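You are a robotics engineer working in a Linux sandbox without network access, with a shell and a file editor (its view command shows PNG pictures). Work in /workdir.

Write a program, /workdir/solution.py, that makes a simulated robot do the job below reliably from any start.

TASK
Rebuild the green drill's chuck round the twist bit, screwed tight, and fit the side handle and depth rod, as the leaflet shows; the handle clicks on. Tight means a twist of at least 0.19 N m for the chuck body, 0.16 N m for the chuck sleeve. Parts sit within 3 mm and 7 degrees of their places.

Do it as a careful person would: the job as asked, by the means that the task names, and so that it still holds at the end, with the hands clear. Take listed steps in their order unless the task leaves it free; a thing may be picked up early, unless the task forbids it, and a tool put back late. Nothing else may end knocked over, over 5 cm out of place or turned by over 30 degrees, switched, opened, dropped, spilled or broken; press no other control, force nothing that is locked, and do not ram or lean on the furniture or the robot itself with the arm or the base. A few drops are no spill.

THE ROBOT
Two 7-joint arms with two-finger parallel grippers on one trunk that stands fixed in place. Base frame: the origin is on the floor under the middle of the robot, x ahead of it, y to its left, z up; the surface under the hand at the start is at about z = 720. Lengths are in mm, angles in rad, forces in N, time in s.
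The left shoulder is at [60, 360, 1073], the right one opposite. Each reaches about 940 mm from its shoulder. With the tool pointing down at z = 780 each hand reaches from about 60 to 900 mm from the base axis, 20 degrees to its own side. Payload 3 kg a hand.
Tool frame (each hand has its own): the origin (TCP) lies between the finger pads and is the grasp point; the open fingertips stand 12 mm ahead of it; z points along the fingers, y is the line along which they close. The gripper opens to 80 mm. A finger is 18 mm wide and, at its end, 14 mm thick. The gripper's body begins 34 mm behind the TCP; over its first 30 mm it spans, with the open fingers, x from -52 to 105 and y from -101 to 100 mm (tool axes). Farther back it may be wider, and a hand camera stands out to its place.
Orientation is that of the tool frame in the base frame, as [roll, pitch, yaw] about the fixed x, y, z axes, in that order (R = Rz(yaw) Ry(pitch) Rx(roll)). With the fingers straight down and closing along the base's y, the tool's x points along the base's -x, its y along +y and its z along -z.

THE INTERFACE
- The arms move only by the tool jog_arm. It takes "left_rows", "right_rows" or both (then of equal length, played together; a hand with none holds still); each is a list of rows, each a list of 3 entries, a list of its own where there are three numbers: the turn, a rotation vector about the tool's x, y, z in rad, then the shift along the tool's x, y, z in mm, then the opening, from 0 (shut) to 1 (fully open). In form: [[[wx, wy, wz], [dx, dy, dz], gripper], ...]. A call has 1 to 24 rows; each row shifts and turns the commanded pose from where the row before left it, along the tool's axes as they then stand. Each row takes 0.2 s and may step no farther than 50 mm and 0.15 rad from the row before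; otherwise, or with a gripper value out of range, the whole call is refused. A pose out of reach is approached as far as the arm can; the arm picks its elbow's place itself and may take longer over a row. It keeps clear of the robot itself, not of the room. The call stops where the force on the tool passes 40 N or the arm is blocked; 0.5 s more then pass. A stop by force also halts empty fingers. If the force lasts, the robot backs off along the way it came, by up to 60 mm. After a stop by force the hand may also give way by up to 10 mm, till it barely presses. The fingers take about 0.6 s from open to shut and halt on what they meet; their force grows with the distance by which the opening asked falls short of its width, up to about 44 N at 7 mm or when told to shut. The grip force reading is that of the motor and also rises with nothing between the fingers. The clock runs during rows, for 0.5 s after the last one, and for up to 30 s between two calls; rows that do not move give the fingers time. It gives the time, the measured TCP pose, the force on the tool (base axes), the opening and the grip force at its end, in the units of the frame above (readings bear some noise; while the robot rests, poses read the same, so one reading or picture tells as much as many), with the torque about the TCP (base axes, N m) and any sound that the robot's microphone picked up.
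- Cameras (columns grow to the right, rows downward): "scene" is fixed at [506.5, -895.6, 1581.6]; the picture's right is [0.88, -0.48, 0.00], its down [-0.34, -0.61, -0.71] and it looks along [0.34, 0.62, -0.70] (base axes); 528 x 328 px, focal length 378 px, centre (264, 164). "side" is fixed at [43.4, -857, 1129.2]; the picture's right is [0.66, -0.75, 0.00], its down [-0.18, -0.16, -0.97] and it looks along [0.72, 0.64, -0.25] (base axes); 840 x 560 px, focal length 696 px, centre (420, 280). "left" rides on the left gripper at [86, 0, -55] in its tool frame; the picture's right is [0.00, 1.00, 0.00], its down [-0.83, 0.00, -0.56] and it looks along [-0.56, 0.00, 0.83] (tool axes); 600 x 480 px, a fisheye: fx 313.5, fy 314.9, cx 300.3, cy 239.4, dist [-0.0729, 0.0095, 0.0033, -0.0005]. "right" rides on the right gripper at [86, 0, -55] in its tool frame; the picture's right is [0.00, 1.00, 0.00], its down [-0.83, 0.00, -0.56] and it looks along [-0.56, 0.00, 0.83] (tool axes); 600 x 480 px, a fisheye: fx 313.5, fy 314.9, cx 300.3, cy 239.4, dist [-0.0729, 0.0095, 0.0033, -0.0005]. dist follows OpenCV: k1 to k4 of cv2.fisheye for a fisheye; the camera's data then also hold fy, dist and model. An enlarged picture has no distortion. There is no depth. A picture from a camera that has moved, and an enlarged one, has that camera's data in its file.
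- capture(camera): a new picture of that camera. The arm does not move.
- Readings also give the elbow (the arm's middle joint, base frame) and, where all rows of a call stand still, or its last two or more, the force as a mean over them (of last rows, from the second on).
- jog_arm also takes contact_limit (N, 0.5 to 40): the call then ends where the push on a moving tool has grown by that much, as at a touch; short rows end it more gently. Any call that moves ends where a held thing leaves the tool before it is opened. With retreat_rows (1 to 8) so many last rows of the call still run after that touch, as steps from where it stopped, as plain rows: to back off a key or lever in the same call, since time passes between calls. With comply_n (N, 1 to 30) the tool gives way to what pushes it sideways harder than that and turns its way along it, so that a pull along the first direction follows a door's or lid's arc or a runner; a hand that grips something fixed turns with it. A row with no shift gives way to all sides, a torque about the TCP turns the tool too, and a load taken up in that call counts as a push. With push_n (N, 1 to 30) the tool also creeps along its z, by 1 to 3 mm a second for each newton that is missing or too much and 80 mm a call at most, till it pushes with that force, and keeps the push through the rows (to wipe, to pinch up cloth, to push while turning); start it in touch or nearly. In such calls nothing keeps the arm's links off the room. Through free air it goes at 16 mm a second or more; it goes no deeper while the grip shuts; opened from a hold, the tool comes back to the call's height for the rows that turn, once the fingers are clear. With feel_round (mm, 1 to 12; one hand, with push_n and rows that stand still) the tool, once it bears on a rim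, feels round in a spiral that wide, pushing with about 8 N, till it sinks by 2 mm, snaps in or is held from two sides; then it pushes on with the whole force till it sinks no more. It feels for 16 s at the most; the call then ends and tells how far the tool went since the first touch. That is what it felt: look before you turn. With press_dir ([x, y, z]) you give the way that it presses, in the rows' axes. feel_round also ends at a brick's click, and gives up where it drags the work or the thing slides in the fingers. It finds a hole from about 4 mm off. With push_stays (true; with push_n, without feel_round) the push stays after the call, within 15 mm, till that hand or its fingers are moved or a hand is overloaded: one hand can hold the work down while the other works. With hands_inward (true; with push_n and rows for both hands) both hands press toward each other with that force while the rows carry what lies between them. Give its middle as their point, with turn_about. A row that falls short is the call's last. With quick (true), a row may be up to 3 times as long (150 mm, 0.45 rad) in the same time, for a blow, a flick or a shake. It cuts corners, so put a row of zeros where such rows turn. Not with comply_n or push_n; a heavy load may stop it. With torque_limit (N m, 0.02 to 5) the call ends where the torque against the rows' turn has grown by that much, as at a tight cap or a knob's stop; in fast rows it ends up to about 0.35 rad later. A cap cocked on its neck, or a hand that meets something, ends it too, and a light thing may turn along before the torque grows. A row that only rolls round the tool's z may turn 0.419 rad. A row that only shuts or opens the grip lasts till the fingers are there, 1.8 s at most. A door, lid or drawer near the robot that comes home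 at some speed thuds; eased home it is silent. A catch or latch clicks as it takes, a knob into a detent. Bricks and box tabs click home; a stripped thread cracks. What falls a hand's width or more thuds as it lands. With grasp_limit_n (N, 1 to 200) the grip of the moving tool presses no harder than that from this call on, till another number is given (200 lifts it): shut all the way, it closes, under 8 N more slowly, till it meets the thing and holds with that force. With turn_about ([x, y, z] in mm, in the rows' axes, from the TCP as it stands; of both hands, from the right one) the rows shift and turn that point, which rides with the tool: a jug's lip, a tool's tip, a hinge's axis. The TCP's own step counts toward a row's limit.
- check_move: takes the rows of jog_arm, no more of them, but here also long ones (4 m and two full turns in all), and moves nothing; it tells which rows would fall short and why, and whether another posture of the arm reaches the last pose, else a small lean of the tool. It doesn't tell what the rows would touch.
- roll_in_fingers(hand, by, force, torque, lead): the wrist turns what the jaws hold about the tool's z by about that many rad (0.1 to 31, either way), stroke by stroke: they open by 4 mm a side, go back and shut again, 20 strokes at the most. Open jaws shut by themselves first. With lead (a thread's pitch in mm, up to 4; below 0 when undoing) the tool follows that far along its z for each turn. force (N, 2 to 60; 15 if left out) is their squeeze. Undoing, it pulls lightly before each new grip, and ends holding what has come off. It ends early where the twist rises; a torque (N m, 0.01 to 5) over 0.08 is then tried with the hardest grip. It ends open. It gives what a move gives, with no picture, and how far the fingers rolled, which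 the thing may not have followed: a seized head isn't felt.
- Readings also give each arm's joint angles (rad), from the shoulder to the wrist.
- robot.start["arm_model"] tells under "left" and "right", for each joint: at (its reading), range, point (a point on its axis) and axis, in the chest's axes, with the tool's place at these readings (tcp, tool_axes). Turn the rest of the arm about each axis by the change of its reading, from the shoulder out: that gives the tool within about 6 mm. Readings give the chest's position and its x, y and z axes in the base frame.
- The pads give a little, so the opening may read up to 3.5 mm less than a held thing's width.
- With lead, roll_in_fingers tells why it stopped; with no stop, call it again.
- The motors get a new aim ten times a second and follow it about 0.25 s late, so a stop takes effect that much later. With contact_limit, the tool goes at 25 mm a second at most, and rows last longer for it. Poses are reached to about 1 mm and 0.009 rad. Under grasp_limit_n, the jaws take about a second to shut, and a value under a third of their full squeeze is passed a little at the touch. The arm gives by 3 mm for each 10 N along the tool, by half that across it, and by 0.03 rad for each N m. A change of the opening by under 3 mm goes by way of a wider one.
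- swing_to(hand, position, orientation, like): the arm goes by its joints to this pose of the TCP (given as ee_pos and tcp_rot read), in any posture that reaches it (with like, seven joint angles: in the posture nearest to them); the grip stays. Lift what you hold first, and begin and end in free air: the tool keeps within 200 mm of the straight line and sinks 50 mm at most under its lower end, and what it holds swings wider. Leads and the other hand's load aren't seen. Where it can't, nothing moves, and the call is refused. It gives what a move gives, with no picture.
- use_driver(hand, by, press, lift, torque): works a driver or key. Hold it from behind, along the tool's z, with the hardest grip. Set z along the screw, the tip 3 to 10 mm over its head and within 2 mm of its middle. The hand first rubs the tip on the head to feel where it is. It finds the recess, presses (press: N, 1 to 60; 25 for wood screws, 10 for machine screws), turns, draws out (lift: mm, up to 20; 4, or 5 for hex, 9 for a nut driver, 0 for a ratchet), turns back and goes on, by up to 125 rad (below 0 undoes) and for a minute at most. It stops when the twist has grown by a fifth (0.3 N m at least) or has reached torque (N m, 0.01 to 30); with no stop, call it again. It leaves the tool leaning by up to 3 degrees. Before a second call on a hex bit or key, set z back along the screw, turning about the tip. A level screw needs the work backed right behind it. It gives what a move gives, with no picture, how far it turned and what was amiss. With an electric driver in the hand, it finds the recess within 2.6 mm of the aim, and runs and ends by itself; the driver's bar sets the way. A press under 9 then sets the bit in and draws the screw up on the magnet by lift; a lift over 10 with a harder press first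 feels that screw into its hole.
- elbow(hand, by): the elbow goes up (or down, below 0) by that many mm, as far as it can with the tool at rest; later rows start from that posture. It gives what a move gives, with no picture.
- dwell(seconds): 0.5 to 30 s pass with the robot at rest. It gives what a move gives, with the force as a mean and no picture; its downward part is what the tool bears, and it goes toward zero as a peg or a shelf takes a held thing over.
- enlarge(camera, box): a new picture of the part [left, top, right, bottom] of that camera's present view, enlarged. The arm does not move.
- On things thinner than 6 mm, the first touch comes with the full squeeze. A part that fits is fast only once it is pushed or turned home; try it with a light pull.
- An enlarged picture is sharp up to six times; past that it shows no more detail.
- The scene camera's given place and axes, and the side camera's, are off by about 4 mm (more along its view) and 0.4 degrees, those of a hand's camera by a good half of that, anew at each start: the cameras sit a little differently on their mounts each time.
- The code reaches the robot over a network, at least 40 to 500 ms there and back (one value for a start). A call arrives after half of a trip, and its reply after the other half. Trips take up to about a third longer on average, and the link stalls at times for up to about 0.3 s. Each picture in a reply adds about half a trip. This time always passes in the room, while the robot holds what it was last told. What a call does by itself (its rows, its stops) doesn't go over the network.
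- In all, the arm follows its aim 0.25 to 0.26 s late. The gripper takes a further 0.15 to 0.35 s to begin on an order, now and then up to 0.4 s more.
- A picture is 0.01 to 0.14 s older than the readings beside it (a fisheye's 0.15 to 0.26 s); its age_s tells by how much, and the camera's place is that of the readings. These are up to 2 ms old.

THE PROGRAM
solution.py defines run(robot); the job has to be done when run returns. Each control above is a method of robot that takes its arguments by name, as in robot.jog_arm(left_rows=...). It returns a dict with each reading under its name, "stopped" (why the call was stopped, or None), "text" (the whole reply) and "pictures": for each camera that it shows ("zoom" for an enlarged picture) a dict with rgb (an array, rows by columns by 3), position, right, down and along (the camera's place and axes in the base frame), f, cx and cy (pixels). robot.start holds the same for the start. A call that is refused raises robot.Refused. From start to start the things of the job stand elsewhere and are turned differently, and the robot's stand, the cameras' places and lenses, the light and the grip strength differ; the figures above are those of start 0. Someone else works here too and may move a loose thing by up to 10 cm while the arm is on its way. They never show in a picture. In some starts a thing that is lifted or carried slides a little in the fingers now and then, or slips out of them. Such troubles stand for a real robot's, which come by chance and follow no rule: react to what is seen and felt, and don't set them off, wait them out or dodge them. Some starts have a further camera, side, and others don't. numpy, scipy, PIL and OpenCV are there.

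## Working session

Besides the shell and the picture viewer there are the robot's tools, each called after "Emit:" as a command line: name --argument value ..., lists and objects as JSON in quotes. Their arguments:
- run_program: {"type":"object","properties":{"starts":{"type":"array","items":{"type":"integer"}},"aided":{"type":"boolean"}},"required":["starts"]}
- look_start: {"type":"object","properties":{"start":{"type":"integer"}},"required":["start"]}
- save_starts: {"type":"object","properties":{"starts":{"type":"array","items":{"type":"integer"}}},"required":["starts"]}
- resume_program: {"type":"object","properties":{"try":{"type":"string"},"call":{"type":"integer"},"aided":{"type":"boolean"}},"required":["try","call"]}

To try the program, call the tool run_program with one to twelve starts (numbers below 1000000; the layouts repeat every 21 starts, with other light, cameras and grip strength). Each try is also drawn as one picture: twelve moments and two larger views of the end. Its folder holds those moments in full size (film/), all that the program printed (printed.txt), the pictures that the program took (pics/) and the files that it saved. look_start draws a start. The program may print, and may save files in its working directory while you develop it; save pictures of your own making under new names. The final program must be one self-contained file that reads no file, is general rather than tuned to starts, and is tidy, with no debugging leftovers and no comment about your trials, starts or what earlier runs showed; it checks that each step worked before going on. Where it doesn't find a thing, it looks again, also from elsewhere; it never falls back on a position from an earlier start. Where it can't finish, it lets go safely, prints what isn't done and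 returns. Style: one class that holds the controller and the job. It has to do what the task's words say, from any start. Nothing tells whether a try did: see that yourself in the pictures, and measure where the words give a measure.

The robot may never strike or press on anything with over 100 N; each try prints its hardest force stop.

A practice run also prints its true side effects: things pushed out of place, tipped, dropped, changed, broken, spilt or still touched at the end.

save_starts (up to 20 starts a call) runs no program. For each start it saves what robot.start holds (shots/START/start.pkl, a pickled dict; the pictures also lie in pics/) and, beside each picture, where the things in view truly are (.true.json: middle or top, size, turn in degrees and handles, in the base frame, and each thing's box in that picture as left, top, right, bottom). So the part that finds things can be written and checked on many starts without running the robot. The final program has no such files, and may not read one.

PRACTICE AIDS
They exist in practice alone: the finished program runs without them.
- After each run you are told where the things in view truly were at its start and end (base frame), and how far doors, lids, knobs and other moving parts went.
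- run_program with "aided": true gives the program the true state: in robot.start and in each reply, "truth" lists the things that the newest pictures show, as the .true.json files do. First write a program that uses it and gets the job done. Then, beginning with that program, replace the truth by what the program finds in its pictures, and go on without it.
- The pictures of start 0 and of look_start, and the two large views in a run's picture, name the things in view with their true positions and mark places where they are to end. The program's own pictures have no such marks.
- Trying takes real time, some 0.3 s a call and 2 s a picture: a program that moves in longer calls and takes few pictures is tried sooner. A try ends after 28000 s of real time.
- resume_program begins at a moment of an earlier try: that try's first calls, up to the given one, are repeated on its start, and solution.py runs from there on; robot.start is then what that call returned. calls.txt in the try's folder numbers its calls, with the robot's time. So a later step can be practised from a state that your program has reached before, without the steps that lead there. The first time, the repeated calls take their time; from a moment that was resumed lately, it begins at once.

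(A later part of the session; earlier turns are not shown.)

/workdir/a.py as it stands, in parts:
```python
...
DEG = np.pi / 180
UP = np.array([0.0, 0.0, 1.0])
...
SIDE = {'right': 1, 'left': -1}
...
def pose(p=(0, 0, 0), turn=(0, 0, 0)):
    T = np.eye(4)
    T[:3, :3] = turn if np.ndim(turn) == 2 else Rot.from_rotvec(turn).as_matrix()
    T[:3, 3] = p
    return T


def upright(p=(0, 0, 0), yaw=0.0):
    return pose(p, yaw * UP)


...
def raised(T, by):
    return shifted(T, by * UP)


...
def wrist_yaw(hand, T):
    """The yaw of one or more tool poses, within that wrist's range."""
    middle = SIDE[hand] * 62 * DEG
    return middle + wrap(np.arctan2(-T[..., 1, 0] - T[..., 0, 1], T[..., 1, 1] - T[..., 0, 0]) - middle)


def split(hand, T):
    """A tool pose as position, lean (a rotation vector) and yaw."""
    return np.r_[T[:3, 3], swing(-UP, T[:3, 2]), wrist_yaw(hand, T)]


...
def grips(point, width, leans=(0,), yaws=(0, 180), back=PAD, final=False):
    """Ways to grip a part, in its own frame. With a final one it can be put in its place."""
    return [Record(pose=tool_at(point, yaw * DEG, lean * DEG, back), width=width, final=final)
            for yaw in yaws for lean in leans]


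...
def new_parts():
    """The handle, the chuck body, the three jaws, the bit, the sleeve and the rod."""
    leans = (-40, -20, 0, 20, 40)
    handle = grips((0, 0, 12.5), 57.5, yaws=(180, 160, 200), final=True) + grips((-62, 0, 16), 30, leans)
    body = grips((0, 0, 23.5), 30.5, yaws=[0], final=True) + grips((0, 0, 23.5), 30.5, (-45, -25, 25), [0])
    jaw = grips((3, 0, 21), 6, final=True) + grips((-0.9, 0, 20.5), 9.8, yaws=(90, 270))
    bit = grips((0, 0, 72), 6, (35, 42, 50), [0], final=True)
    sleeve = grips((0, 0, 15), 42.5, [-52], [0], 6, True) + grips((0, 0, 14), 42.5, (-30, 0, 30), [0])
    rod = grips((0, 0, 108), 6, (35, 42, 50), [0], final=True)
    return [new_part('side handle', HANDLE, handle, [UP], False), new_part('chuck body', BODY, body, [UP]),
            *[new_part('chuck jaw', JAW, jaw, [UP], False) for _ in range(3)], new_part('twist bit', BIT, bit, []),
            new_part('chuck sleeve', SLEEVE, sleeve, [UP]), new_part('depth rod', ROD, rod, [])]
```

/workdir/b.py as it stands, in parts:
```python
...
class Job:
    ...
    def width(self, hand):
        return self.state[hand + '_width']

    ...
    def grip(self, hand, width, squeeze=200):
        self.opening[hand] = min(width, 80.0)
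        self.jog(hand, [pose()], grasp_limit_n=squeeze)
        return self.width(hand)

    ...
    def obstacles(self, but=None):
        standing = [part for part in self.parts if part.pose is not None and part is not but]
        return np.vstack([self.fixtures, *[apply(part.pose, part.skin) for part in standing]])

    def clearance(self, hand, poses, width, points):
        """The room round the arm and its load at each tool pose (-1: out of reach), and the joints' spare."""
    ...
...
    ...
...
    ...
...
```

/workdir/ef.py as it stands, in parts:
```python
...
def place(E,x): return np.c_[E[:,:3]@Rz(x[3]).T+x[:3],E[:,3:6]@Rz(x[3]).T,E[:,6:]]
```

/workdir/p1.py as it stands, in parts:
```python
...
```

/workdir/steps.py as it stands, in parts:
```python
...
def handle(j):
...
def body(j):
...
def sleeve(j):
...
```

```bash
                    P, share = self.measure(hand, part.form, P, 13, range(-8, 9, 2) if len(starts) > 3 else [0])
                    if share > 0.6:
                        part.pose = P

    def locate(self, part):
        """Looks for a part from one lookout after another, the nearest to where it was last seen first."""
        lookouts = LOOKOUTS[2:] + LOOKOUTS[:2]
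        if part.last_seen is not None:
            hand = 'right' if part.last_seen[1] < 0 else 'left'
            lookouts = [(hand, tool_at((max(part.last_seen[0] - 120, 500), part.last_seen[1], 930))), *LOOKOUTS]
        for hand, T in lookouts:
            self.opening[hand] = 0.0
            if self.clearance(hand, [T], 0, self.obstacles())[0][0] > 15:
                self.travel(hand, T)
                self.spot(hand, [part])
            if part.pose is not None:
                return
        raise RuntimeError(f'the {part.name} is nowhere to be seen')

    def find_fixtures(self, views):
        """Finds the drill by its green, the rack by the rod's red stop, and the leaflet behind them."""
        near = strongest(views, TABLE + 50, (-1, 1, 0), 25)
        drill = search_level(views, DRILL, upright((*near[:2], TABLE + NOSE_HEIGHT)), 5, 90, range(0, 360, 5))
        drill, drill_share = fit(views, DRILL, drill, (5, 5, 0, 0, 0, 0.1), reaches=(5, 4, 3, 2))
        near = strongest(views[1:], TABLE + RACK_HEIGHT + 7, (1, -1, 0), 4)
        starts = [upright(near - 7 * UP, a * DEG) @ pose((-60, -25, 0)) for a in range(0, 360, 3)]
        rack = search(views[1:], RACK, starts, 2.5, (7, 0, 0), (0, 7, 0))
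        rack, rack_share = fit(views[1:], RACK, rack, (3, 3, 0, 0, 0, 0.05), reaches=(3, 2, 2))
        if drill_share < 0.62 or rack_share < 0.68:
            return None
        scene = self.robot.start['pictures']['scene']
        scene = [view_of(scene, pose(scene['position'], np.transpose([scene[k] for k in ('right', 'down', 'along')])))]
        starts = [drill @ upright((200, 170, -NOSE_HEIGHT), a * DEG) for a in range(-24, 25, 4)]
        leaflet = search(scene, LEAFLET, starts, 9, 350 * drill[:3, 0], 110 * drill[:3, 1])
        leaflet = fit(scene, LEAFLET, leaflet, (10, 10, 3, 0, 0, 0.1), reaches=(20, 12, 12))[0]
        self.drill = drill
        self.bulk = [apply(drill, s) for s in DRILL_BULK] + [apply(rack, BURR), apply(leaflet, LEAFLET_BULK)]
        boards = [apply(drill, PLATE) - 3 * UP, apply(rack, RACK_BULK) - 3 * UP]
        self.fixtures = np.vstack([skin(self.bulk[:-1] + boards, 6), skin(self.bulk[-1:], 12) - 12 * leaflet[:3, 1]])
        return rack

    def survey(self):
        """Finds everything on the table."""
        for hand in SIDE:
            self.calibrate(hand)
        for aside in ((0, 0, 0), (40, 70, -10), (-30, -70, 0)):
            views = []
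            for hand, T in LOOKOUTS[:2]:
                self.opening[hand] = 0.0
                self.play(hand, line(hand, self.tool(hand), shifted(T, aside), 47, 0.14, eased=True))
                views.append(self.picture(hand, 'capture'))
            rack = self.find_fixtures(views)
            if rack is not None:
                break
        else:
            raise RuntimeError('the drill and the rack are not to be seen')
        for part, hole in zip([*self.jaws, self.bit, self.rod], [*JAW_HOLES, BIT_HOLE, ROD_HOLE]):
            part.pose, part.depth = rack @ pose(hole), -hole[2]
        for (hand, _), view in zip(LOOKOUTS, views):
            self.spot(hand, [part for part in self.parts if part.pose is None], view)
        for part in self.parts:
            if part.pose is None:
                self.locate(part)
        self.opening['right'] = 80.0
        for yaw in (0, 60, -45):
            self.travel('right', tool_at(self.drill[:3, 3] + 55 * UP, yaw * DEG))
            drill, share = self.measure('right', NOSE, self.drill, 6, height=0.7)
            if share > 0.55:
                self.drill = drill
                return
        raise RuntimeError("the drill's spindle is not to be seen")

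    # ------------------------------------------------------------ taking and carrying

    def ways(self, part, places, margin, rise, choice):
        """The grips out of choice that are within reach and have room on a part at each of the places."""
        points, found = self.obstacles(part), []
        for hand, grip in product(SIDE, choice):
            options = [(i, P @ spin) for (i, P), spin in product(enumerate(places), part.spins)
                       if (P @ spin @ grip.pose)[2, 2] < -0.5]
            if options:
                poses = [raised(P @ grip.pose, by) for _, P in options for by in (0, rise)]
                rooms, spare = (v.reshape(-1, 2).min(1) for v in self.clearance(hand, poses, grip.width + margin, points))
                for (i, P), T, free, slack in zip(options, poses[::2], rooms, spare):
                    if free >= LEAST_ROOM and slack > 0.02:
                        cost = 3 / free + 0.05 / slack + 0.05 * abs(wrist_yaw(hand, T)) + T[2, 2] + 1
                        found.append(Record(hand=hand, grip=grip, key=(hand, id(grip)), index=i, place=P, cost=cost))
        return found

    def free_places(self, part):
        """Poses in which a part can be set down in front of the drill, where both hands reach it."""
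        tree = cKDTree(self.obstacles(part)[:, :2])
        spots = apply(self.drill, list(product(range(-300, 150, 25), (-130, -155, -180), [0]))) * (1, 1, 0)
        merit = np.minimum(tree.query(spots[:, :2])[0], 0.5 * np.ptp(part.skin, axis=0).max() + 70) - 0.2 * abs(spots[:, 1])
        spot = spots[merit.argmax()]
        places = []
        for rest in part.rests:
            rest = shifted(rest, apply(rest, part.skin).mean(0) * (-1, -1, 0))
            places += [upright(spot, a * DEG) @ rest for a in ([0] if part.round and abs(rest[2, 2]) > 0.99 else range(0, 360, 30))]
        return [P for P in places if tree.query(apply(P, part.skin)[:, :2])[0].min() > 12
                and apply(inv(self.drill) @ P, part.skin)[:, 1].min() > -235]

    def plan(self, part, goal, rise, hands):
        """The next grip on a part, and where that grip takes it: to the goal, or to the table on the way there."""
        picks = self.ways(part, [part.pose], 22, self.straddle(part), part.grips)
        ends = [way for way in self.ways(part, [goal], 10, rise, [g for g in part.grips if g.final]) if way.hand in hands]
        stops = None
        for leg in range(4):
            best = {way.key: way for way in sorted(ends, key=lambda way: -way.cost)}
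            pairs = [(pick, best[pick.key]) for pick in picks if pick.key in best]
            if pairs:
                return *min(pairs, key=lambda pair: pair[0].cost + pair[1].cost), leg == 0
            stops = stops or self.ways(part, self.free_places(part), 22, 45, part.grips)
            onward = {}
            for way in stops:
                if way.key in best:
                    onward[way.index] = min(onward.get(way.index, np.inf), way.cost + best[way.key].cost)
            ends = [Record(**{**vars(way), 'cost': way.cost + onward[way.index]}) for way in stops if way.index in onward]
        raise RuntimeError(f'the {part.name} cannot be gripped where it lies')

    @staticmethod
    def straddle(part):
        """How far over its grip a hand halts for a last look: clear of a loose part, close over one in a hole."""
        return 14 if part.depth else 32

    def pick(self, part, way, end, last_leg):
        """Grips a part and lifts it."""
        hand, grip, rise = way.hand, way.grip, self.straddle(part)
        self.opening[hand] = min(grip.width + 22, 80.0)
        self.travel(hand, raised(way.place @ grip.pose, rise))
        form = sunk(part.form, part.depth) if part.depth else part.form
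        yaws = [0] if part.round and abs(part.pose[2, 2]) > 0.9 or part.depth else (0, -3, 3, -6, 6)
        P, share = self.measure(hand, form, way.place, 4 if part.depth else 7, yaws, tilt=0.01 if part.depth else 0)
        if share < 0.5:
            part.last_seen, part.pose, part.depth = part.pose[:3, 3], None, 0
            raise RuntimeError(f'the {part.name} is not where it was')
        part.pose, T = P, P @ grip.pose
        self.settle(hand, raised(T, rise))
        self.go(hand, T, 5, contact_limit=5)
        if gap(self.tool(hand), T)[0] > 3 or not -4.5 < self.grip(hand, 0) - grip.width < 2:
            raise RuntimeError(f'the fingers missed the {part.name}')
        hold = pose((inv(self.tool(hand)) @ T)[:3, 3] * (1, 0, 1)) @ inv(grip.pose)
        self.held = Record(hand=hand, part=part, grip=grip, hold=hold, place=end.place, last_leg=last_leg)
        depth, part.pose, part.depth = part.depth, None, 0
        self.lift(hand, depth + 6 if depth else 45, 4 if depth else 10)

    def hover(self, rise):
        """Carries the held part to that height over its place and checks how it sits in the fingers."""
        held = self.held
        self.travel(held.hand, raised(held.place, rise) @ inv(held.hold))
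        self.check_hold()
        return held.hand, held.place @ inv(held.hold)

    def let_go(self, margin, rise):
        """Opens the fingers and takes the hand up; the part stays at its place."""
        held, self.held = self.held, None
        held.part.pose = held.place
        self.grip(held.hand, held.grip.width + margin)
        self.lift(held.hand, rise)

    def set_down(self):
        """Stands the held part on the table."""
        hand, T = self.hover(45)
        self.go(hand, raised(T, 6), 5, contact_limit=4)
        self.go(hand, raised(T, -4), 0.8, contact_limit=2)
        off = (self.tool(hand) - T)[:3, 3]
        if off[2] > 4.5:
            raise RuntimeError(f'something lies where the {self.held.part.name} was to stand')
        self.held.place = shifted(self.held.place, off * (1, 1, 0))
        self.let_go(22, 32)

    def fetch(self, part, goal, rise, hands=SIDE):
        """Brings a part to that height over its goal. Returns the hand and the tool's pose at the goal."""
        for _ in range(6):
            if not self.held:
                if part.pose is None:
                    self.locate(part)
                self.pick(part, *self.plan(part, goal, rise, hands))
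            if self.held.last_leg:
                return self.hover(rise)
            self.set_down()
        raise RuntimeError(f'the {part.name} does not come into the right grip')

    # ------------------------------------------------------------ joining

    def insert(self, hand, T, depth, wide, short=3.0):
        """Lowers the held part by depth into its seat at the tool pose T, feeling round where it meets a rim."""
        self.settle(hand, raised(T, depth + 4), 0.4)
        self.go(hand, raised(T, -3), 2, contact_limit=3)
        for _ in range(3):
            before = self.tool(hand)[2, 3]
            if before < T[2, 3] + short:
                return
            self.press(hand, 8, feel_round=wide)
            if self.tool(hand)[2, 3] > before - 1.5:
                break
        if self.tool(hand)[2, 3] > T[2, 3] + short:
            raise RuntimeError(f'the {self.held.part.name} does not go in')

    def tighten(self, hand, grip, axis, last, torque):
        """Turns on in ever smaller steps. Tells whether the twist has come up to torque."""
        self.grip(hand, 0)
        twists = [0.0]
        while len(twists) < 30 and wrist_yaw(hand, self.tool(hand)) > last:
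            turn = np.clip((torque - twists[-1]) / 2.5, 0.015, 0.06)
            self.jog(hand, [inv(grip.pose) @ upright(yaw=-turn) @ grip.pose, pose(), pose()])
            lever = (self.tool(hand)[:3, 3] - axis) / 1000
            twists.append(abs(self.state[hand + '_moment'][2] + np.cross(lever, self.state[hand + '_ft_force'])[2]))
            if min(twists[-2:]) > torque or min(twists[-8:]) > 0.8 * torque:
                return True
            if len(twists) > 6 and max(twists[-3:]) < 0.25 * torque:
                break
        return False

    def screw(self, part, seat, pitch, stroke, step, torque):
        """Screws a part that stands on its thread down to the height seat, stroke by stroke, and tightens it.

        stroke: the wrist's yaw at both ends of a stroke, from the line between shoulder and chuck."""
        hand, grip, axis = 'right', part.grips[0], part.pose[:3, 3].copy()
        out = axis[:2] - self.robot.start['arm_model'][hand]['point'][0][:2]
        first, last = np.arctan2(out[1], out[0]) + np.array(stroke) * DEG
        for _ in range(int(1.6 * (axis[2] - seat) / pitch * 2 * np.pi / (first - last)) + 4):
            self.grip(hand, grip.width + 12)
            start = upright(axis, first) @ grip.pose
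            back = first - wrist_yaw(hand, self.tool(hand))
            rows = int(np.ceil(abs(back) / step))
            self.jog(hand, [inv(grip.pose) @ upright(yaw=back / max(rows, 1)) @ grip.pose] * rows)
            self.settle(hand, start, 0.8)
            self.grip(hand, 0, 26)
            rows = int(np.ceil((first - last) / step))
            turn = (first - last) / rows
            onward = inv(grip.pose) @ upright(-pitch * turn / 2 / np.pi * UP, -turn) @ grip.pose
            stopped = self.jog(hand, [onward] * rows, torque_limit=0.5 * torque)
            axis[2] = max(seat, axis[2] - (first - wrist_yaw(hand, self.tool(hand))) * pitch / 2 / np.pi)
            part.pose = upright(axis)
            if stopped and self.tighten(hand, grip, axis, last - 5 * DEG, torque):
                self.grip(hand, grip.width + 18)
                self.lift(hand, 35)
                return
        raise RuntimeError(f'the {part.name} does not come tight')

    def confirm(self, hand, part, form, P, yaws=(0,), within=2.5):
        """Checks by a picture that a part sits at the pose P."""
        seen, share = self.measure(hand, form, P, 3, yaws, height=2, tilt=0.02)
        far, askew = gap(seen, P)
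        if share < 0.4 or far > within or askew > 5 * DEG:
            raise RuntimeError(f'the {part.name} does not sit in its place')
        return seen

    # ------------------------------------------------------------ the steps

    def fit_handle(self, handle):
        seat = self.drill @ pose((0, 0, -22))
        hand, T = self.fetch(handle, seat, 52)
        self.insert(hand, T, 22, 3, short=10)
        self.press(hand, 12)
        self.press(hand, 20)
        self.let_go(20, 45)
        handle.pose = self.confirm(hand, handle, HANDLE, seat, (0, -3, 3))

    def fit_body(self, body):
        seat = upright(self.drill[:3, 3] + 3.85 * UP)
        hand, T = self.fetch(body, raised(seat, 6), 22, ['right'])
        self.insert(hand, T, 7, 3, short=3.5)
        body.pose, self.held = self.held.place, None
        self.screw(body, seat[2, 3], 1.27, (185, -88), 0.3, 0.3)
        body.pose, share = self.measure(hand, FACE, seat, 1.5, range(0, 120, 4), height=0.7)
        if share < 0.6:
            raise RuntimeError('the chuck body does not sit in its place')

    def fit_jaw(self, jaw):
        slot = self.body.pose @ upright(yaw=self.jaws.index(jaw) * 120 * DEG) @ pose((SLOT, 0, BODY_TOP - SLOT_DEPTH))
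        hand, T = self.fetch(jaw, raised(slot, 6), 42)
        self.insert(hand, raised(T, -3), 12, 2, short=5)
        self.held.place = slot
        self.let_go(9, 25)
        self.confirm(hand, jaw, sunk(JAW, SLOT_DEPTH), slot)

    def fit_bit(self, bit):
        seat = raised(self.body.pose, 13)
        hand, T = self.fetch(bit, seat, 52)
        self.insert(hand, T, 37, 3, short=8)
        self.press(hand, 10)
        self.held.place = self.tool(hand) @ self.held.hold
        self.let_go(16, 20)
        self.confirm(hand, bit, sunk(BIT, 38), bit.pose)

    def fit_sleeve(self, sleeve):
        seat = raised(self.body.pose, 11.5)
        hand, T = self.fetch(sleeve, raised(seat, 4.5), 104, ['right'])
        self.settle(hand, raised(T, 100), 1)
        self.go(hand, raised(T, 40), 5, contact_limit=5)
        self.insert(hand, T, 34, 3, short=4)
        sleeve.pose, self.held = self.held.place, None
        self.screw(sleeve, seat[2, 3], 1.5, (192, 117), 0.14, 0.26)
        self.confirm(hand, sleeve, SLEEVE, seat)

    def fit_rod(self, rod):
        seat = self.handle.pose @ pose((LUG, 0, RING_TOP - 30))
        hand, T = self.fetch(rod, seat, 45)
        self.insert(hand, T, 30, 3, short=8)
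        self.press(hand, 12)
        self.let_go(16, 20)
        self.confirm(hand, rod, sunk(ROD, 29), rod.pose)

    def back_off(self):
        """Takes the hands up and away from whatever they touch; an empty one opens first."""
        for hand in SIDE:
            if gap(self.tool(hand), HOME[hand])[0] > 15:
                if not self.held and self.width(hand) > 1:
                    self.grip(hand, self.width(hand) + 10)
                self.go(hand, raised(self.tool(hand), 30), 5, contact_limit=15)

    def attempt(self, step, *arguments):
        """Does a step, with fresh tries after a trouble. Returns what went wrong last, if it stays undone."""
        trouble = None
        for _ in range(6):
            try:
                if trouble:
                    self.back_off()
                step(*arguments)
                return None
            except (RuntimeError, self.robot.Refused) as error:
                trouble = error
                print(f'Trouble: {trouble}.')
        return trouble

    def finish(self):
        for hand in SIDE:
            self.park(hand)

    def run(self):
        steps = [self.fit_handle, self.fit_body, *[self.fit_jaw] * 3, self.fit_bit, self.fit_sleeve, self.fit_rod]
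        left = list(zip(steps, self.parts))
        trouble = self.attempt(self.survey)
        while left and not trouble:
            trouble = self.attempt(*left[0])
            left = left if trouble else left[1:]
        self.attempt(self.finish)
        if trouble:
            print(f"Not fitted: {', '.join(part.name for _, part in left)}; {trouble}.")
        else:
            print('The chuck is rebuilt and tight; the side handle and the depth rod are on.')


def run(robot):
    Job(robot).run()
E
python - <<'E'
s=open('/workdir/a.py').read()
s=s.replace("BIT_HOLES = [(0, 25, -28.5), (-60, 25, -28.5)]\nROD_HOLE = (60, 25, -29.5)\n","BIT_HOLE, ROD_HOLE = (0, 25, -28.5), (60, 25, -29.5)\nBURR = lathe((3, 0), (3, 32), at=(-60, 25))\n")
open('/workdir/a.py','w').write(s)
E
cat > build.sh <<'E'
#!/bin/bash
cd /workdir; cat a.py b.py > main.py; python -m pyflakes main.py 2>/dev/null; python -c "import main"
E
chmod +x build.sh; ./build.sh
cat > dev.py <<'E'
"""dev harness: records replies, logs to log.txt, draws overlays"""
import pickle, os, time, sys, glob, traceback, shutil, builtins, numpy as np, cv2
import main
from main import *
np.set_printoptions(precision=2, suppress=True, linewidth=220)
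LOG=None
def log(*a):
    if LOG: LOG.write(' '.join(str(x) for x in a)+'\n'); LOG.flush()
    else: builtins.print(*a)
def dec(r):
    for p in r.get('pictures',{}).values(): p['rgb']=cv2.imdecode(p['rgb'],1)
    return r
def load(run,n): return dec(pickle.load(open(f'/workdir/runs/{run}/rec/{n:04d}.pkl','rb'))[2])
def fmt(T): return f"{T[:3,3]} yaw{np.degrees(yaw_of(T)):.1f} tilt{np.degrees(np.arccos(np.clip(T[2,2],-1,1))):.1f}"
class Rec:
    """records replies; replays the first `upto` calls of run `src` before going live"""
    def __init__(s, robot, src=None, upto=0, save=True):
        s._r=robot; s.n=0; s.src=src and f'/workdir/runs/{src}'; s.upto=upto; s.save=save; s.truth={}; s.cpu=time.process_time()
        s.Refused=robot.Refused if robot is not None else type('Refused',(Exception,),{})
        s.start=pickle.load(open(f'{s.src}/rec/start.pkl','rb')) if src else robot.start
        if save: os.makedirs('rec',exist_ok=True); pickle.dump(s.start,open('rec/start.pkl','wb'))
    def __getattr__(s,name):
        def f(**kw):
            s.n+=1; cpu=time.process_time()-s.cpu
            if s.n<=s.upto:
                fn=f'{s.src}/rec/{s.n:04d}.pkl'
                if not os.path.exists(fn): raise SystemExit('end of record')
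                n0,k0,r=pickle.load(open(fn,'rb'))
                if n0!=name: raise SystemExit(f'replay differs at {s.n}: {n0} vs {name}')
                if s.save: os.link(fn,f'rec/{s.n:04d}.pkl')
                dec(r)
            else:
                try: r=getattr(s._r,name)(**kw)
                except s.Refused as e: log('REFUSED',name,e); s.n-=1; raise
                if s.save:
                    c=dict(r); c['pictures']={k:{**p,'rgb':cv2.imencode('.png',p['rgb'])[1]} for k,p in r.get('pictures',{}).items()}
                    pickle.dump((name,kw,c),open(f'rec/{s.n:04d}.pkl','wb'))
            s.t=r.get('time',0)
            if name not in('enlarge','capture') and not (name=='dwell' and kw['seconds']<=.5):
                h=kw.get('hand') or ('left' if 'left_rows' in kw else 'right')
                o=' '.join(f"{k.replace('_rows','').replace('contact_limit','cl')}={len(v) if 'rows' in k else v}" for k,v in kw.items() if k not in('press_dir','like','orientation','position'))
                ex=[l for l in r['text'].split('\n') if not l.startswith(('time','left','right','chest','stops so far'))]
                ex=' | '.join(ex); ex=ex.replace(' (left hand)','').replace(' (right hand)','')
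                if 'changed by as much' in ex: ex=ex[:ex.index('the force on the tool changed')]+'CONTACT'+(ex[ex.index('heard'):] if 'heard' in ex else '')
                fr=sys._getframe(1); st=[]
                while fr:
                    if fr.f_code.co_filename.endswith('main.py') and fr.f_code.co_name not in('call','jog','play','go','run','attempt'): st.append(fr.f_code.co_name)
                    fr=fr.f_back
                log(f"#{s.n} t={r.get('time')} {'<'.join(st[:2])} {'' if name=='jog_arm' else name} {o} p={r.get(h+'_ee_pos')} F={r.get(h+'_ft_force')} Mz={r.get(h+'_moment')[2]} w={r.get(h+'_width')} {'cpu%.1f'%cpu if cpu>1.5 else ''} {ex[:330]}".replace(', ',' '))
            if r.get('truth'): s.last_truth=r['truth']
            s.cpu=time.process_time()
            return r
        return f
def overlay(view,form,T,text=''):
    im=(255*(np.clip(np.exp(view.log)-12,0,255)[:,:,::-1]/255.)**.7).astype(np.uint8).copy()
    for u,v in project(view,apply(T,seen_edges(view,form,T)[:,:3]))-.5:
        if abs(u)<3000 and abs(v)<3000: cv2.circle(im,(int(u*16),int(v*16)),20,(0,255,0),-1,cv2.LINE_AA,4)
    cv2.putText(im,text,(4,im.shape[0]-10),0,.7,(0,255,255),2)
    return im
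NAMES={'HANDLE':'handle','BODY':'body','FACE':'body','SLEEVE':'sleeve','JAW':'jaw','BIT':'bit','ROD':'rod'}
def form_name(form):
    for k,v in vars(main).items():
        if v is form: return k
    for k in NAMES:
        v=getattr(main,k)
        if form.solids and v.solids and form.solids[0] is v.solids[0]: return k
    return 'X'
def true_of(rec,name,near):
    c=[t for t in getattr(rec,'last_truth',[]) if name in t['name']]
    return min(c,key=lambda t:np.linalg.norm(near-t['centre'])) if c else None
def rig(rec,pics=True):
    fit0=main.fit
    def fit1(views,form,T,*a,**k):
        P,share=fit0(views,form,T,*a,**k); nm=form_name(form); who=sys._getframe(1).f_code.co_name
        if who=='measure': who=sys._getframe(2).f_code.co_name
        txt=''
        if nm in NAMES:
            full=getattr(main,'BODY' if nm=='FACE' else nm).points; c=apply(P,(full.min(0)+full.max(0))/2); t=true_of(rec,NAMES[nm],c)
            if t: txt=f"err{np.round(c-t['centre'],1)} true yaw{t['yaw']} tilt{t['tilt']} z{t['foot_top_z']}"
        log('  fit',rec.n,who,nm,fmt(P),f'share={share:.2f}',txt)
        if pics:
            os.makedirs('ov',exist_ok=True)
            for i,v in enumerate(views): cv2.imwrite(f'ov/{rec.n:04d}_{who}_{nm}{i}.jpg',overlay(v,form,P,f'{share:.2f}'))
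        return P,share
    main.fit=fit1
    def say(*a): log('>>>',rec.n,*a); builtins.print(f'#{rec.n} t={rec.t}',*a)
    main.print=say
    plan0=Job.plan
    def plan1(self,part,*a,**k):
        t0=time.process_time(); r=plan0(self,part,*a,**k); w,e=r[:2]
        log('  plan',part.name,w.hand,'grip',[g is w.grip for g in part.grips].index(True),'at',np.round(split(w.hand,w.place@w.grip.pose)/([1]*3+[DEG]*4)),'to',np.round(split(w.hand,e.place@w.grip.pose)/([1]*3+[DEG]*4)),r[2],f'{w.cost:.2f} {e.cost:.2f} cpu{time.process_time()-t0:.1f}')
        return r
    Job.plan=plan1
def go(robot,src=None,upto=0,job=None):
    global LOG
    LOG=open('log.txt','w'); shutil.copy('/workdir/main.py','main_used.py')
    rec=Rec(robot,src,upto); rig(rec)
    try: (job or Job)(rec).run()
    except Exception: log(traceback.format_exc()); builtins.print(traceback.format_exc()[-500:])
    log('END t',rec.t,'cpu',time.process_time())
if __name__=='__main__':
    rec=Rec(None,sys.argv[1],10**6,save=False); os.chdir('/workdir/tmp'); rig(rec); Job(rec).run()
E
cat > solution.py <<'E'
import sys; sys.path.insert(0,'/workdir')
import dev
def run(robot):
    dev.go(robot)
E
cat > p1.py <<'E'
# offline planner test on all layouts
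import pickle,json,glob,time,sys
from dev import *
LEAF={0:(932,-462,-88),1:(974,-264,-97),2:(968,-440,-93),3:(888,-409,-90),4:(962,-430,-104),5:(968,-458,-79),6:(967,-513,-99),7:(961,-274,-96),8:(1005,-288,-92),9:(901,-393,-105),10:(864,-381,-100),11:(952,-420,-85),12:(1035,-435,-90),13:(900,-285,-100),14:(944,-317,-99),15:(884,-285,-85),16:(882,-368,-102),17:(998,-392,-89),18:(965,-390,-104),19:(959,-380,-75)}
def setup(n):
    st=pickle.load(open(f'shots/{n}/start.pkl','rb')); j=Job(Record(start=st))
    tr={t['name']:t for t in json.load(open(f'shots/{n}/pics/000_scene.true.json'))['things']}
    off=100 if n in(1,7,8,9,15,17) else 50 if n in (4,13,19) else 0
    drill=j.drill=upright((780,-130+off,940),-90*DEG); rack=upright((800,130+off,754.5),-90*DEG); leaflet=upright((*LEAF[n][:2],720),LEAF[n][2]*DEG)
    j.bulk = [apply(drill, s) for s in DRILL_BULK] + [apply(rack, BURR), apply(leaflet, LEAFLET_BULK)]
    boards = [apply(drill, PLATE) - 3 * UP, apply(rack, RACK_BULK) - 3 * UP]
    j.fixtures = np.vstack([skin(j.bulk[:-1] + boards, 6), skin(j.bulk[-1:], 12) - 12 * leaflet[:3, 1]])
    for part, hole in zip([*j.jaws, j.bit, j.rod], [*JAW_HOLES, BIT_HOLE, ROD_HOLE]): part.pose, part.depth = rack @ pose(hole), -hole[2]
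    t=tr['side handle']; j.handle.pose=upright((*t['centre'][:2],720),t['yaw']*DEG)@pose((45.3,0,0))
    j.body.pose=upright((*tr['chuck body']['centre'][:2],720)); j.sleeve.pose=upright((*tr['chuck sleeve']['centre'][:2],720))
    def play(hand,poses,**o):
        T=poses[-1]; j.state[hand+'_ee_pos']=T[:3,3]; j.state[hand+'_tcp_rot']=Rot.from_matrix(T[:3,:3]).as_euler('xyz'); j.rows+=len(poses)
        j.minroom=min(j.minroom,j.clearance(hand,poses,j.width(hand),j.obstacles())[0].min())
    j.play=play; j.rows=0; j.minroom=99
    for h in SIDE: play(h,[HOME[h]])
    return j
def sim(j,part,goal,rise,hands=SIDE):
    txt=''
    for _ in range(4):
        w,e,last=j.plan(part,goal,rise,hands); h=w.hand
        a=split(h,w.place@w.grip.pose); b=split(h,e.place@w.grip.pose)
        j.minroom=99; j.opening[h]=min(80,w.grip.width+22); j.state[h+'_width']=j.opening[h]
        j.travel(h,raised(w.place@w.grip.pose,j.straddle(part))); d=part.depth; part.pose=None; part.depth=0
        j.held=Record(hand=h,part=part,grip=w.grip,hold=inv(w.grip.pose)); j.state[h+'_width']=w.grip.width
        j.play(h,[raised(w.place@w.grip.pose,d+6 if d else 45)]); j.travel(h,raised(e.place@w.grip.pose,rise if last else 45))
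        j.held=None; part.pose=e.place; j.opening[h]=j.state[h+'_width']=min(80,w.grip.width+16); j.play(h,[raised(e.place@w.grip.pose,32)])
        txt+=f" {h[0]}{[g is w.grip for g in part.grips].index(True)}({a[6]/DEG:.0f}>{b[6]/DEG:.0f} c{w.cost:.1f},{e.cost:.1f} r{j.minroom:.0f})"
        if last: return txt
if __name__=='__main__':
  for n in map(int,sys.argv[1:]):
    j=setup(n); D=j.drill; B=upright(D[:3,3]+3.85*UP,n*17*DEG); t0=time.time(); out=[]
    goals=[(D@pose((0,0,-22)),52,SIDE),(raised(B,6),22,['right']),*[(B@upright(yaw=k*120*DEG)@pose((SLOT,0,24)),42,SIDE) for k in range(3)],(raised(B,13),52,SIDE),(raised(B,16),104,['right']),(D@pose((LUG,0,-22+RING_TOP-30)),45,SIDE)]
    for part,(g,r,hs) in zip(j.parts,goals):
        try: out.append(part.name.split()[1]+sim(j,part,g,r,hs))
        except RuntimeError as e: out.append('FAIL '+str(e)); j.held=None; [j.play(h,[HOME[h]]) for h in SIDE]
        part.pose=B if part is j.body else raised(g,-6) if 'jaw' in part.name else g
    print(n,f'{time.time()-t0:.0f}s rows{j.rows}',' | '.join(out),flush=True)
E
python p1.py 0 1
```

```text
0 35s rows576 handle r1(26>70 c0.7,0.6 r13) | body r0(-0>-0 c0.4,0.3 r16) | jaw l0(-90>0 c0.6,1.8 r7) r0(-0>-0 c0.4,1.0 r15) | jaw l3(-180>-0 c1.1,2.0 r9) r0(90>120 c0.5,1.0 r15) | FAIL the chuck jaw cannot be gripped where it lies | bit l0(-60>-15 c0.4,0.4 r8) | sleeve r0(75>-75 c1.1,0.8 r11) | rod r2(-15>75 c0.8,0.6 r0)
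1 32s rows560 handle l5(16>-120 c0.6,2.1 r19) r1(40>70 c0.7,0.7 r13) | body r0(-0>2 c0.4,0.5 r13) | FAIL the chuck jaw cannot be gripped where it lies | jaw l3(-180>-60 c1.1,2.4 r9) r0(30>137 c0.4,1.4 r15) | FAIL the chuck jaw cannot be gripped where it lies | bit l0(-60>2 c0.4,0.4 r8) | sleeve r0(-75>152 c1.1,0.8 r4) | rod l0(-60>30 c0.4,0.7 r9)
```

```bash
cd /workdir && cat > p2.py <<'E'
from p1 import *
j=setup(0); D=j.drill; B=upright(D[:3,3]+3.85*UP)
j.handle.pose=D@pose((0,0,-22)); j.body.pose=B
def show(ws,part): 
    for w in sorted(ws,key=lambda w:w.cost)[:8]:
        T=w.place@w.grip.pose; r,s=j.clearance(w.hand,[T],w.grip.width+10,j.obstacles(part)); print('  ',w.hand,[g is w.grip for g in part.grips].index(True),f'yaw{wrist_yaw(w.hand,T)/DEG:.0f} cost{w.cost:.2f}',r,s)
for k in range(3):
    jaw=j.jaws[k]
    print('jaw',k)
    for g in jaw.grips:
        T=jaw.pose@g.pose; print('   rack',j.clearance('left',[T,raised(T,14)],g.width+22,j.obstacles(jaw)))
    G=B@upright(yaw=k*120*DEG)@pose((SLOT,0,24))
    for g in jaw.grips[:2]:
        T=G@g.pose; print('   goal',j.clearance('right',[T,raised(T,42)],g.width+10,j.obstacles(jaw)))
    jaw.pose=raised(G,-6)
j.bit.pose=raised(B,13); j.sleeve.pose=raised(B,11.5)
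print('rod'); show(j.ways(j.rod,[j.rod.pose],22,14,j.rod.grips),j.rod); print(); G=D@pose((LUG,0,-22+RING_TOP-30)); ws=j.ways(j.rod,[G],10,45,j.rod.grips); show(ws,j.rod); show([w for w in ws if w.hand=='left'],j.rod)
E
python p2.py
```

```text
jaw 0
   rack (array([6.  , 7.09]), array([0.84, 0.85]))
   rack (array([6.  , 7.09]), array([0.2, 0.2]))
   rack (array([ 3.6 , 12.67]), array([0.85, 0.86]))
   rack (array([ 3.6 , 12.67]), array([0.69, 0.69]))
   goal (array([ 3.5, 25. ]), array([0.56, 0.47]))
   goal (array([ 3.5, 25. ]), array([0.56, 0.47]))
jaw 1
   rack (array([0., 0.]), array([0.74, 0.75]))
   rack (array([0., 0.]), array([0.13, 0.13]))
   rack (array([ 0. , 10.3]), array([0.75, 0.76]))
   rack (array([ 3.6 , 12.67]), array([0.75, 0.76]))
   goal (array([ 3.5, 25. ]), array([0.69, 0.61]))
   goal (array([ 3.5, 25. ]), array([0.64, 0.61]))
jaw 2
   rack (array([0., 0.]), array([0.6 , 0.61]))
   rack (array([0., 0.]), array([0.07, 0.07]))
   rack (array([0., 0.]), array([0.61, 0.63]))
   rack (array([0. , 3.3]), array([0.61, 0.63]))
   goal (array([-1., -1.]), array([-1., -1.]))
   goal (array([ 3.5, 25. ]), array([0.74, 0.67]))
rod
   left 0 yaw-45 cost0.41 [25.] [0.76]
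   left 0 yaw-60 cost0.41 [25.] [0.84]
   left 0 yaw-75 cost0.44 [25.] [0.7]
   left 1 yaw-60 cost0.49 [25.] [0.83]
   left 0 yaw-90 cost0.49 [25.] [0.46]
   left 1 yaw-45 cost0.50 [25.] [0.61]
   left 1 yaw-75 cost0.56 [17.32] [0.74]
   left 1 yaw-30 cost0.60 [23.8] [0.48]

   right 0 yaw75 cost0.42 [23.82] [1.08]
   right 0 yaw60 cost0.43 [19.85] [1.14]
   right 0 yaw90 cost0.44 [25.] [0.91]
   right 0 yaw45 cost0.48 [14.62] [0.95]
   right 0 yaw105 cost0.48 [23.74] [0.67]
   right 1 yaw75 cost0.50 [23.59] [1.12]
   right 1 yaw60 cost0.51 [19.61] [1.05]
   right 1 yaw90 cost0.51 [25.] [0.93]
```

```bash
cd /workdir && grep -A8 "fit jawrack" runs/012_start21/printed.txt | cut -c1-200 | grep -E "jawrack|contact_limit|grasp" ; python - <<'E'
s=open('a.py').read()
s=s.replace("grips((-0.9, 0, 20.5), 9.8, yaws=(90, 270))","grips((-0.9, 0, 21), 9.8, (-12, 0, 12), (90, 270))")
open('a.py','w').write(s)
s=open('b.py').read()
s=s.replace('''    def ways(self, part, places, margin, rise, choice):
        """The grips out of choice that are within reach and have room on a part at each of the places."""
        points, found = self.obstacles(part), []
        for hand, grip in product(SIDE, choice):
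            options = [(i, P @ spin) for (i, P), spin in product(enumerate(places), part.spins)
                       if (P @ spin @ grip.pose)[2, 2] < -0.5]
''','''    def ways(self, part, places, margin, rise, choice, hands=SIDE):
        """The grips out of choice that are within reach and have room on a part at each of the places."""
        points, found = self.obstacles(part), []
        for hand, grip in product(hands, choice):
            options = [(i, P @ spin) for (i, P), spin in product(enumerate(places), part.spins)
                       if (P @ spin @ grip.pose)[2, 2] < -0.5]
''')
s=s.replace('''        ends = [way for way in self.ways(part, [goal], 10, rise, [g for g in part.grips if g.final]) if way.hand in hands]
''','''        ends = self.ways(part, [goal], 10, rise, [g for g in part.grips if g.final], ['right'] if stroke else SIDE)
        if stroke:
            ends = [way for way in ends if stroke[1] < wrist_yaw('right', way.place @ way.grip.pose) < stroke[0]]
''')
s=s.replace("def plan(self, part, goal, rise, hands):","def plan(self, part, goal, rise, stroke):")
s=s.replace("def fetch(self, part, goal, rise, hands=SIDE):","def fetch(self, part, goal, rise, stroke=None):").replace("self.plan(part, goal, rise, hands)","self.plan(part, goal, rise, stroke)")
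s=s.replace('''        """Screws a part that stands on its thread down to the height seat, stroke by stroke, and tightens it.

        stroke: the wrist's yaw at both ends of a stroke, from the line between shoulder and chuck."""
        hand, grip, axis = 'right', part.grips[0], part.pose[:3, 3].copy()
        out = axis[:2] - self.robot.start['arm_model'][hand]['point'][0][:2]
        first, last = np.arctan2(out[1], out[0]) + np.array(stroke) * DEG
''','''        """Screws a part that stands on its thread down to the height seat, stroke by stroke, and tightens it."""
        hand, grip, axis = 'right', part.grips[0], part.pose[:3, 3].copy()
        first, last = stroke
''')
s=s.replace('''    def tighten(self''','''    def stroke(self, first, last):
        """The right wrist's yaws at the ends of a stroke, given in degrees from the line from shoulder to chuck."""
        out = self.drill[:2, 3] - self.robot.start['arm_model']['right']['point'][0][:2]
        return np.arctan2(out[1], out[0]) + first * DEG, np.arctan2(out[1], out[0]) + last * DEG

    def tighten(self''')
s=s.replace("seat = upright(self.drill[:3, 3] + 3.85 * UP)\n        hand, T = self.fetch(body, raised(seat, 6), 22, ['right'])","seat, stroke = upright(self.drill[:3, 3] + 3.85 * UP), self.stroke(185, -88)\n        hand, T = self.fetch(body, raised(seat, 6), 22, stroke)").replace("1.27, (185, -88), 0.3","1.27, stroke, 0.3")
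s=s.replace("seat = raised(self.body.pose, 11.5)\n        hand, T = self.fetch(sleeve, raised(seat, 4.5), 104, ['right'])","seat, stroke = raised(self.body.pose, 11.5), self.stroke(192, 117)\n        hand, T = self.fetch(sleeve, raised(seat, 4.5), 104, stroke)").replace("1.5, (192, 117), 0.14","1.5, stroke, 0.14")
open('b.py','w').write(s)
s=open('p1.py').read()
s=s.replace("hands=SIDE","hands=None").replace("52,SIDE","52,None").replace("42,SIDE","42,None").replace("45,SIDE","45,None").replace("22,['right']","22,j.stroke(185,-88)").replace("104,['right']","104,j.stroke(192,117)")
s=s.replace("j.minroom=min(j.minroom,j.clearance(hand,poses,j.width(hand),j.obstacles())[0].min())","r=j.clearance(hand,poses,j.width(hand),j.obstacles())[0]; j.minroom=min(j.minroom,r.min())\n        if r.min()<2: print('   low',hand,len(poses),r.argmin(),r.min(),split(hand,poses[r.argmin()]))")
open('p1.py','w').write(s)
E
./build.sh; (python p1.py 0 2 4 6 8 10 12 14 16 18 > tmp/p1a.txt &  python p1.py 1 3 5 7 9 11 13 15 17 19 > tmp/p1b.txt; wait); cat tmp/p1a.txt tmp/p1b.txt | sed -E 's/ c[0-9.]+,[0-9.]+//g'
```

```text
  fit jawrack [774.55 180.28 744.89] rv[ -0.    -0.   -90.62] 0.74
#98 t=211.3 jog_arm {left_rows: 2, contact_limit: 5} p=[774.3, 181.1, 768.2] F=[0.3, -0.4, 0.0] M=[-0.01, -0.04, 0.02] w=28.1 
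#99 t=214.0 jog_arm {left_rows: 5, grasp_limit_n: 20} p=[774.3, 181.2, 768.1] F=[-0.9, 0.1, 1.5] M=[0.02, -0.01, 0.01] w=9.5 
  fit jawrack [774.43 130.28 744.9 ] rv[ -0.    -0.   -90.74] 0.73
#145 t=285.3 jog_arm {left_rows: 3, contact_limit: 5} p=[776.5, 130.7, 774.2] F=[0.7, 0.5, 0.9] M=[0.01, 0.01, 0.0] w=27.9 stopped in row 3 (left hand): CONTACT
#146 t=288.0 jog_arm {left_rows: 5, grasp_limit_n: 20} p=[775.0, 130.9, 774.3] F=[1.1, -0.4, 1.5] M=[-0.02, -0.03, 0.01] w=8.7 
  fit jawrack [774.59  80.12 744.95] rv[ -0.   -0.  -90.4] 0.78
#197 t=364.9 jog_arm {left_rows: 3, contact_limit: 5} p=[773.8, 81.2, 768.1] F=[-0.8, 0.0, 0.2] M=[-0.01, -0.09, -0.01] w=27.6 stops so far: 2, the hardest at 40 N
#198 t=367.7 jog_arm {left_rows: 5, grasp_limit_n: 20} p=[773.5, 81.2, 768.0] F=[0.1, 0.0, 0.7] M=[0.01, 0.01, 0.03] w=9.3 stops so far: 2, the hardest at 40 N
   low right 1 0 0.0 [822.19  70.75 870.94  -0.23  -0.84   0.    -0.26]
   low right 41 0 0.0 [811.08  70.75 870.94  -0.23  -0.84   0.    -0.26]
0 29s rows525 handle r1(26>70 r13) | body r0(-0>-0 r16) | jaw l0(-90>0 r7) r0(-0>-0 r15) | jaw l4(0>-90 r9) r1(-0>-60 r15) | FAIL the chuck jaw cannot be gripped where it lies | bit l0(-60>-15 r8) | sleeve r0(75>135 r11) | rod r2(-15>75 r0)
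   low right 1 0 0.0 [822.19  70.75 870.94  -0.23  -0.84   0.    -0.26]
   low right 41 0 0.0 [811.08  70.75 870.94  -0.23  -0.84   0.    -0.26]
2 32s rows585 handle r10(120>60 r19) r1(40>70 r13) | body r0(-0>4 r16) | jaw l0(-90>0 r7) r0(-0>34 r15) | jaw l4(0>-90 r9) r1(-0>-26 r15) | FAIL the chuck jaw cannot be gripped where it lies | bit l0(-60>-26 r8) | sleeve r0(-105>139 r7) | rod r2(-15>75 r0)
4 30s rows482 handle l5(-56>-120 r19) r1(40>70 r13) | body r0(60>-7 r16) | jaw l0(-90>0 r7) r0(-0>68 r15) | jaw l4(0>-90 r9) r1(-0>8 r15) | FAIL the chuck jaw cannot be gripped where it lies | bit l0(-60>-7 r8) | FAIL the chuck sleeve cannot be gripped where it lies | rod l1(-60>15 r9)
   low right 1 0 0.0 [822.19  70.75 870.94  -0.23  -0.84   0.    -0.26]
   low right 41 0 0.0 [811.08  70.75 870.94  -0.23  -0.84   0.    -0.26]
6 36s rows653 handle r1(220>70 r13) | body r0(-90>-3 r15) | jaw l0(-90>0 r7) r0(-0>102 r15) | jaw l4(0>-90 r9) r1(-0>42 r15) | FAIL the chuck jaw cannot be gripped where it lies | bit l0(-60>-18 r8) | sleeve r0(-90>147 r10) | rod r2(-15>75 r0)
8 34s rows657 handle l10(-117>60 r19) r1(40>70 r13) | body r0(-0>1 r16) | jaw l0(-90>0 r7) r0(-0>136 r15) | jaw l4(0>-90 r9) r1(-0>76 r15) | FAIL the chuck jaw cannot be gripped where it lies | bit l0(-60>1 r8) | sleeve r0(150>151 r13) | rod l0(-60>30 r8)
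   low right 1 0 0.0 [822.19  70.75 870.94  -0.23  -0.84   0.    -0.26]
   low right 41 0 0.0 [811.08  70.75 870.94  -0.23  -0.84   0.    -0.26]
10 44s rows595 handle r10(92>60 r19) r1(40>70 r13) | body r0(-0>5 r16) | jaw l0(-90>0 r7) r0(-0>170 r15) | jaw l4(0>-90 r9) r1(-0>110 r15) | FAIL the chuck jaw cannot be gripped where it lies | bit l0(-60>-25 r8) | sleeve r0(135>140 r7) | rod r2(-15>75 r0)
   low right 1 0 0.0 [822.19  70.75 870.94  -0.23  -0.84   0.    -0.26]
   low right 41 0 0.0 [811.08  70.75 870.94  -0.23  -0.84   0.    -0.26]
12 39s rows606 handle r2(-33>110 r13) | body r0(-0>-6 r16) | jaw l0(-90>-150 r7) r1(30>24 r15) | jaw l6(-180>-0 r9) r0(90>-36 r15) | FAIL the chuck jaw cannot be gripped where it lies | bit l0(-60>-21 r8) | sleeve r0(-0>144 r7) | rod r2(-15>75 r0)
   low right 1 0 0.0 [822.19  70.75 870.94  -0.23  -0.84   0.    -0.26]
   low right 41 0 0.0 [811.08  70.75 870.94  -0.23  -0.84   0.    -0.26]
14 41s rows668 handle l10(-94>60 r19) r1(40>70 r13) | body r0(15>-2 r16) | jaw l0(-90>-150 r7) r1(30>58 r15) | jaw l6(-180>-0 r9) r0(90>-2 r15) | FAIL the chuck jaw cannot be gripped where it lies | bit l0(-60>-17 r8) | sleeve r0(-60>148 r11) | rod r2(-15>75 r0)
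   low right 1 0 0.0 [822.19  70.75 870.94  -0.23  -0.84   0.    -0.26]
   low right 41 0 0.0 [811.08  70.75 870.94  -0.23  -0.84   0.    -0.26]
16 36s rows689 handle l1(-95>40 r17) r1(40>70 r13) | body r0(-0>2 r16) | jaw l0(-90>-150 r7) r1(30>92 r15) | jaw l6(-180>-0 r9) r0(90>32 r15) | FAIL the chuck jaw cannot be gripped where it lies | bit l0(-60>-13 r8) | sleeve r0(-105>137 r11) | rod r2(-15>75 r0)
   low right 1 0 0.0 [822.19  70.75 870.94  -0.23  -0.84   0.    -0.26]
   low right 41 0 0.0 [811.08  70.75 870.94  -0.23  -0.84   0.    -0.26]
18 35s rows621 handle l10(-88>60 r19) r1(40>70 r13) | body r0(-0>6 r16) | jaw l0(-90>0 r7) r0(-0>-54 r15) | jaw l6(-180>-0 r9) r0(90>66 r15) | FAIL the chuck jaw cannot be gripped where it lies | bit l0(-60>-24 r8) | sleeve r0(135>141 r7) | rod r2(-15>75 r0)
1 33s rows521 handle l5(16>-120 r19) r1(40>70 r13) | body r0(-0>2 r13) | FAIL the chuck jaw cannot be gripped where it lies | jaw l4(0>-90 r9) r1(-0>-43 r12) | FAIL the chuck jaw cannot be gripped where it lies | bit l0(-60>2 r8) | sleeve r0(-75>152 r4) | rod l0(-60>30 r9)
   low right 1 0 0.0 [822.19  70.75 870.94  -0.23  -0.84   0.    -0.26]
   low right 41 0 0.0 [811.08  70.75 870.94  -0.23  -0.84   0.    -0.26]
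3 32s rows580 handle r2(-38>110 r13) | body r0(-0>6 r16) | jaw l0(-90>0 r7) r0(-0>51 r15) | jaw l4(0>-90 r9) r1(-0>-9 r15) | FAIL the chuck jaw cannot be gripped where it lies | bit l0(-60>-24 r8) | sleeve r0(-75>141 r7) | rod r2(-15>75 r0)
   low right 1 0 0.0 [822.19  70.75 870.94  -0.23  -0.84   0.    -0.26]
   low right 41 0 0.0 [811.08  70.75 870.94  -0.23  -0.84   0.    -0.26]
5 32s rows679 handle l5(3>-90 r14) r1(70>70 r13) | body l3(0>15 r14) r0(-0>-5 r15) | jaw l0(-90>0 r7) r0(-0>85 r15) | jaw l4(0>-90 r9) r1(-0>25 r15) | FAIL the chuck jaw cannot be gripped where it lies | bit l0(-60>-20 r8) | sleeve r0(-90>145 r10) | rod r2(-15>75 r0)
7 25s rows490 handle l1(74>40 r11) r1(40>70 r13) | body r0(-0>-1 r16) | FAIL the chuck jaw cannot be gripped where it lies | jaw l4(0>-90 r9) r1(-0>59 r12) | FAIL the chuck jaw cannot be gripped where it lies | bit l0(-60>-1 r8) | sleeve r0(-60>149 r13) | rod l0(-60>30 r8)
9 30s rows604 handle r1(211>70 r13) | body r0(-0>3 r16) | jaw l1(90>0 r7) r1(-0>-27 r15) | jaw l4(0>-90 r9) r1(-0>93 r12) | FAIL the chuck jaw cannot be gripped where it lies | bit l0(-60>3 r8) | sleeve r0(45>153 r13) | rod l0(-60>30 r9)
   low right 1 0 0.0 [822.19  70.75 870.94  -0.23  -0.84   0.    -0.26]
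   low right 41 0 0.0 [811.08  70.75 870.94  -0.23  -0.84   0.    -0.26]
11 41s rows617 handle l2(-80>-40 r17) r2(-40>110 r13) | body r0(-0>7 r16) | jaw l0(-90>-150 r7) r1(30>7 r15) | jaw l4(0>-90 r9) r1(-0>127 r15) | FAIL the chuck jaw cannot be gripped where it lies | bit l0(-60>-23 r8) | sleeve r0(90>142 r7) | rod r2(-15>75 r0)
13 36s rows641 handle r2(-53>110 r13) | body r0(-0>-4 r16) | jaw l1(90>0 r7) r1(-0>41 r15) | jaw l6(-180>-60 r9) r0(30>-19 r15) | FAIL the chuck jaw cannot be gripped where it lies | bit l0(-60>-4 r8) | sleeve r0(-105>146 r13) | rod l1(-60>15 r9)
15 30s rows512 handle l10(-50>60 r19) r1(40>70 r13) | body r0(-0>-0 r16) | jaw l1(90>0 r7) r1(-0>75 r15) | FAIL the chuck jaw cannot be gripped where it lies | FAIL the chuck jaw cannot be gripped where it lies | bit l0(-60>0 r8) | sleeve r0(-45>150 r13) | rod l0(-60>30 r8)
17 24s rows407 handle l10(-16>60 r19) r1(40>70 r13) | body r0(-0>4 r16) | FAIL the chuck jaw cannot be gripped where it lies | FAIL the chuck jaw cannot be gripped where it lies | FAIL the chuck jaw cannot be gripped where it lies | bit l0(-60>4 r8) | sleeve r0(-90>154 r13) | rod l0(-60>30 r9)
19 30s rows633 handle r2(-40>110 r13) | body r0(-0>-7 r16) | jaw l0(-90>0 r7) r0(-0>-37 r15) | jaw l6(-180>-60 r9) r0(30>83 r15) | FAIL the chuck jaw cannot be gripped where it lies | bit l0(-60>-7 r8) | sleeve r0(-105>143 r12) | rod l1(-60>15 r9)
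```

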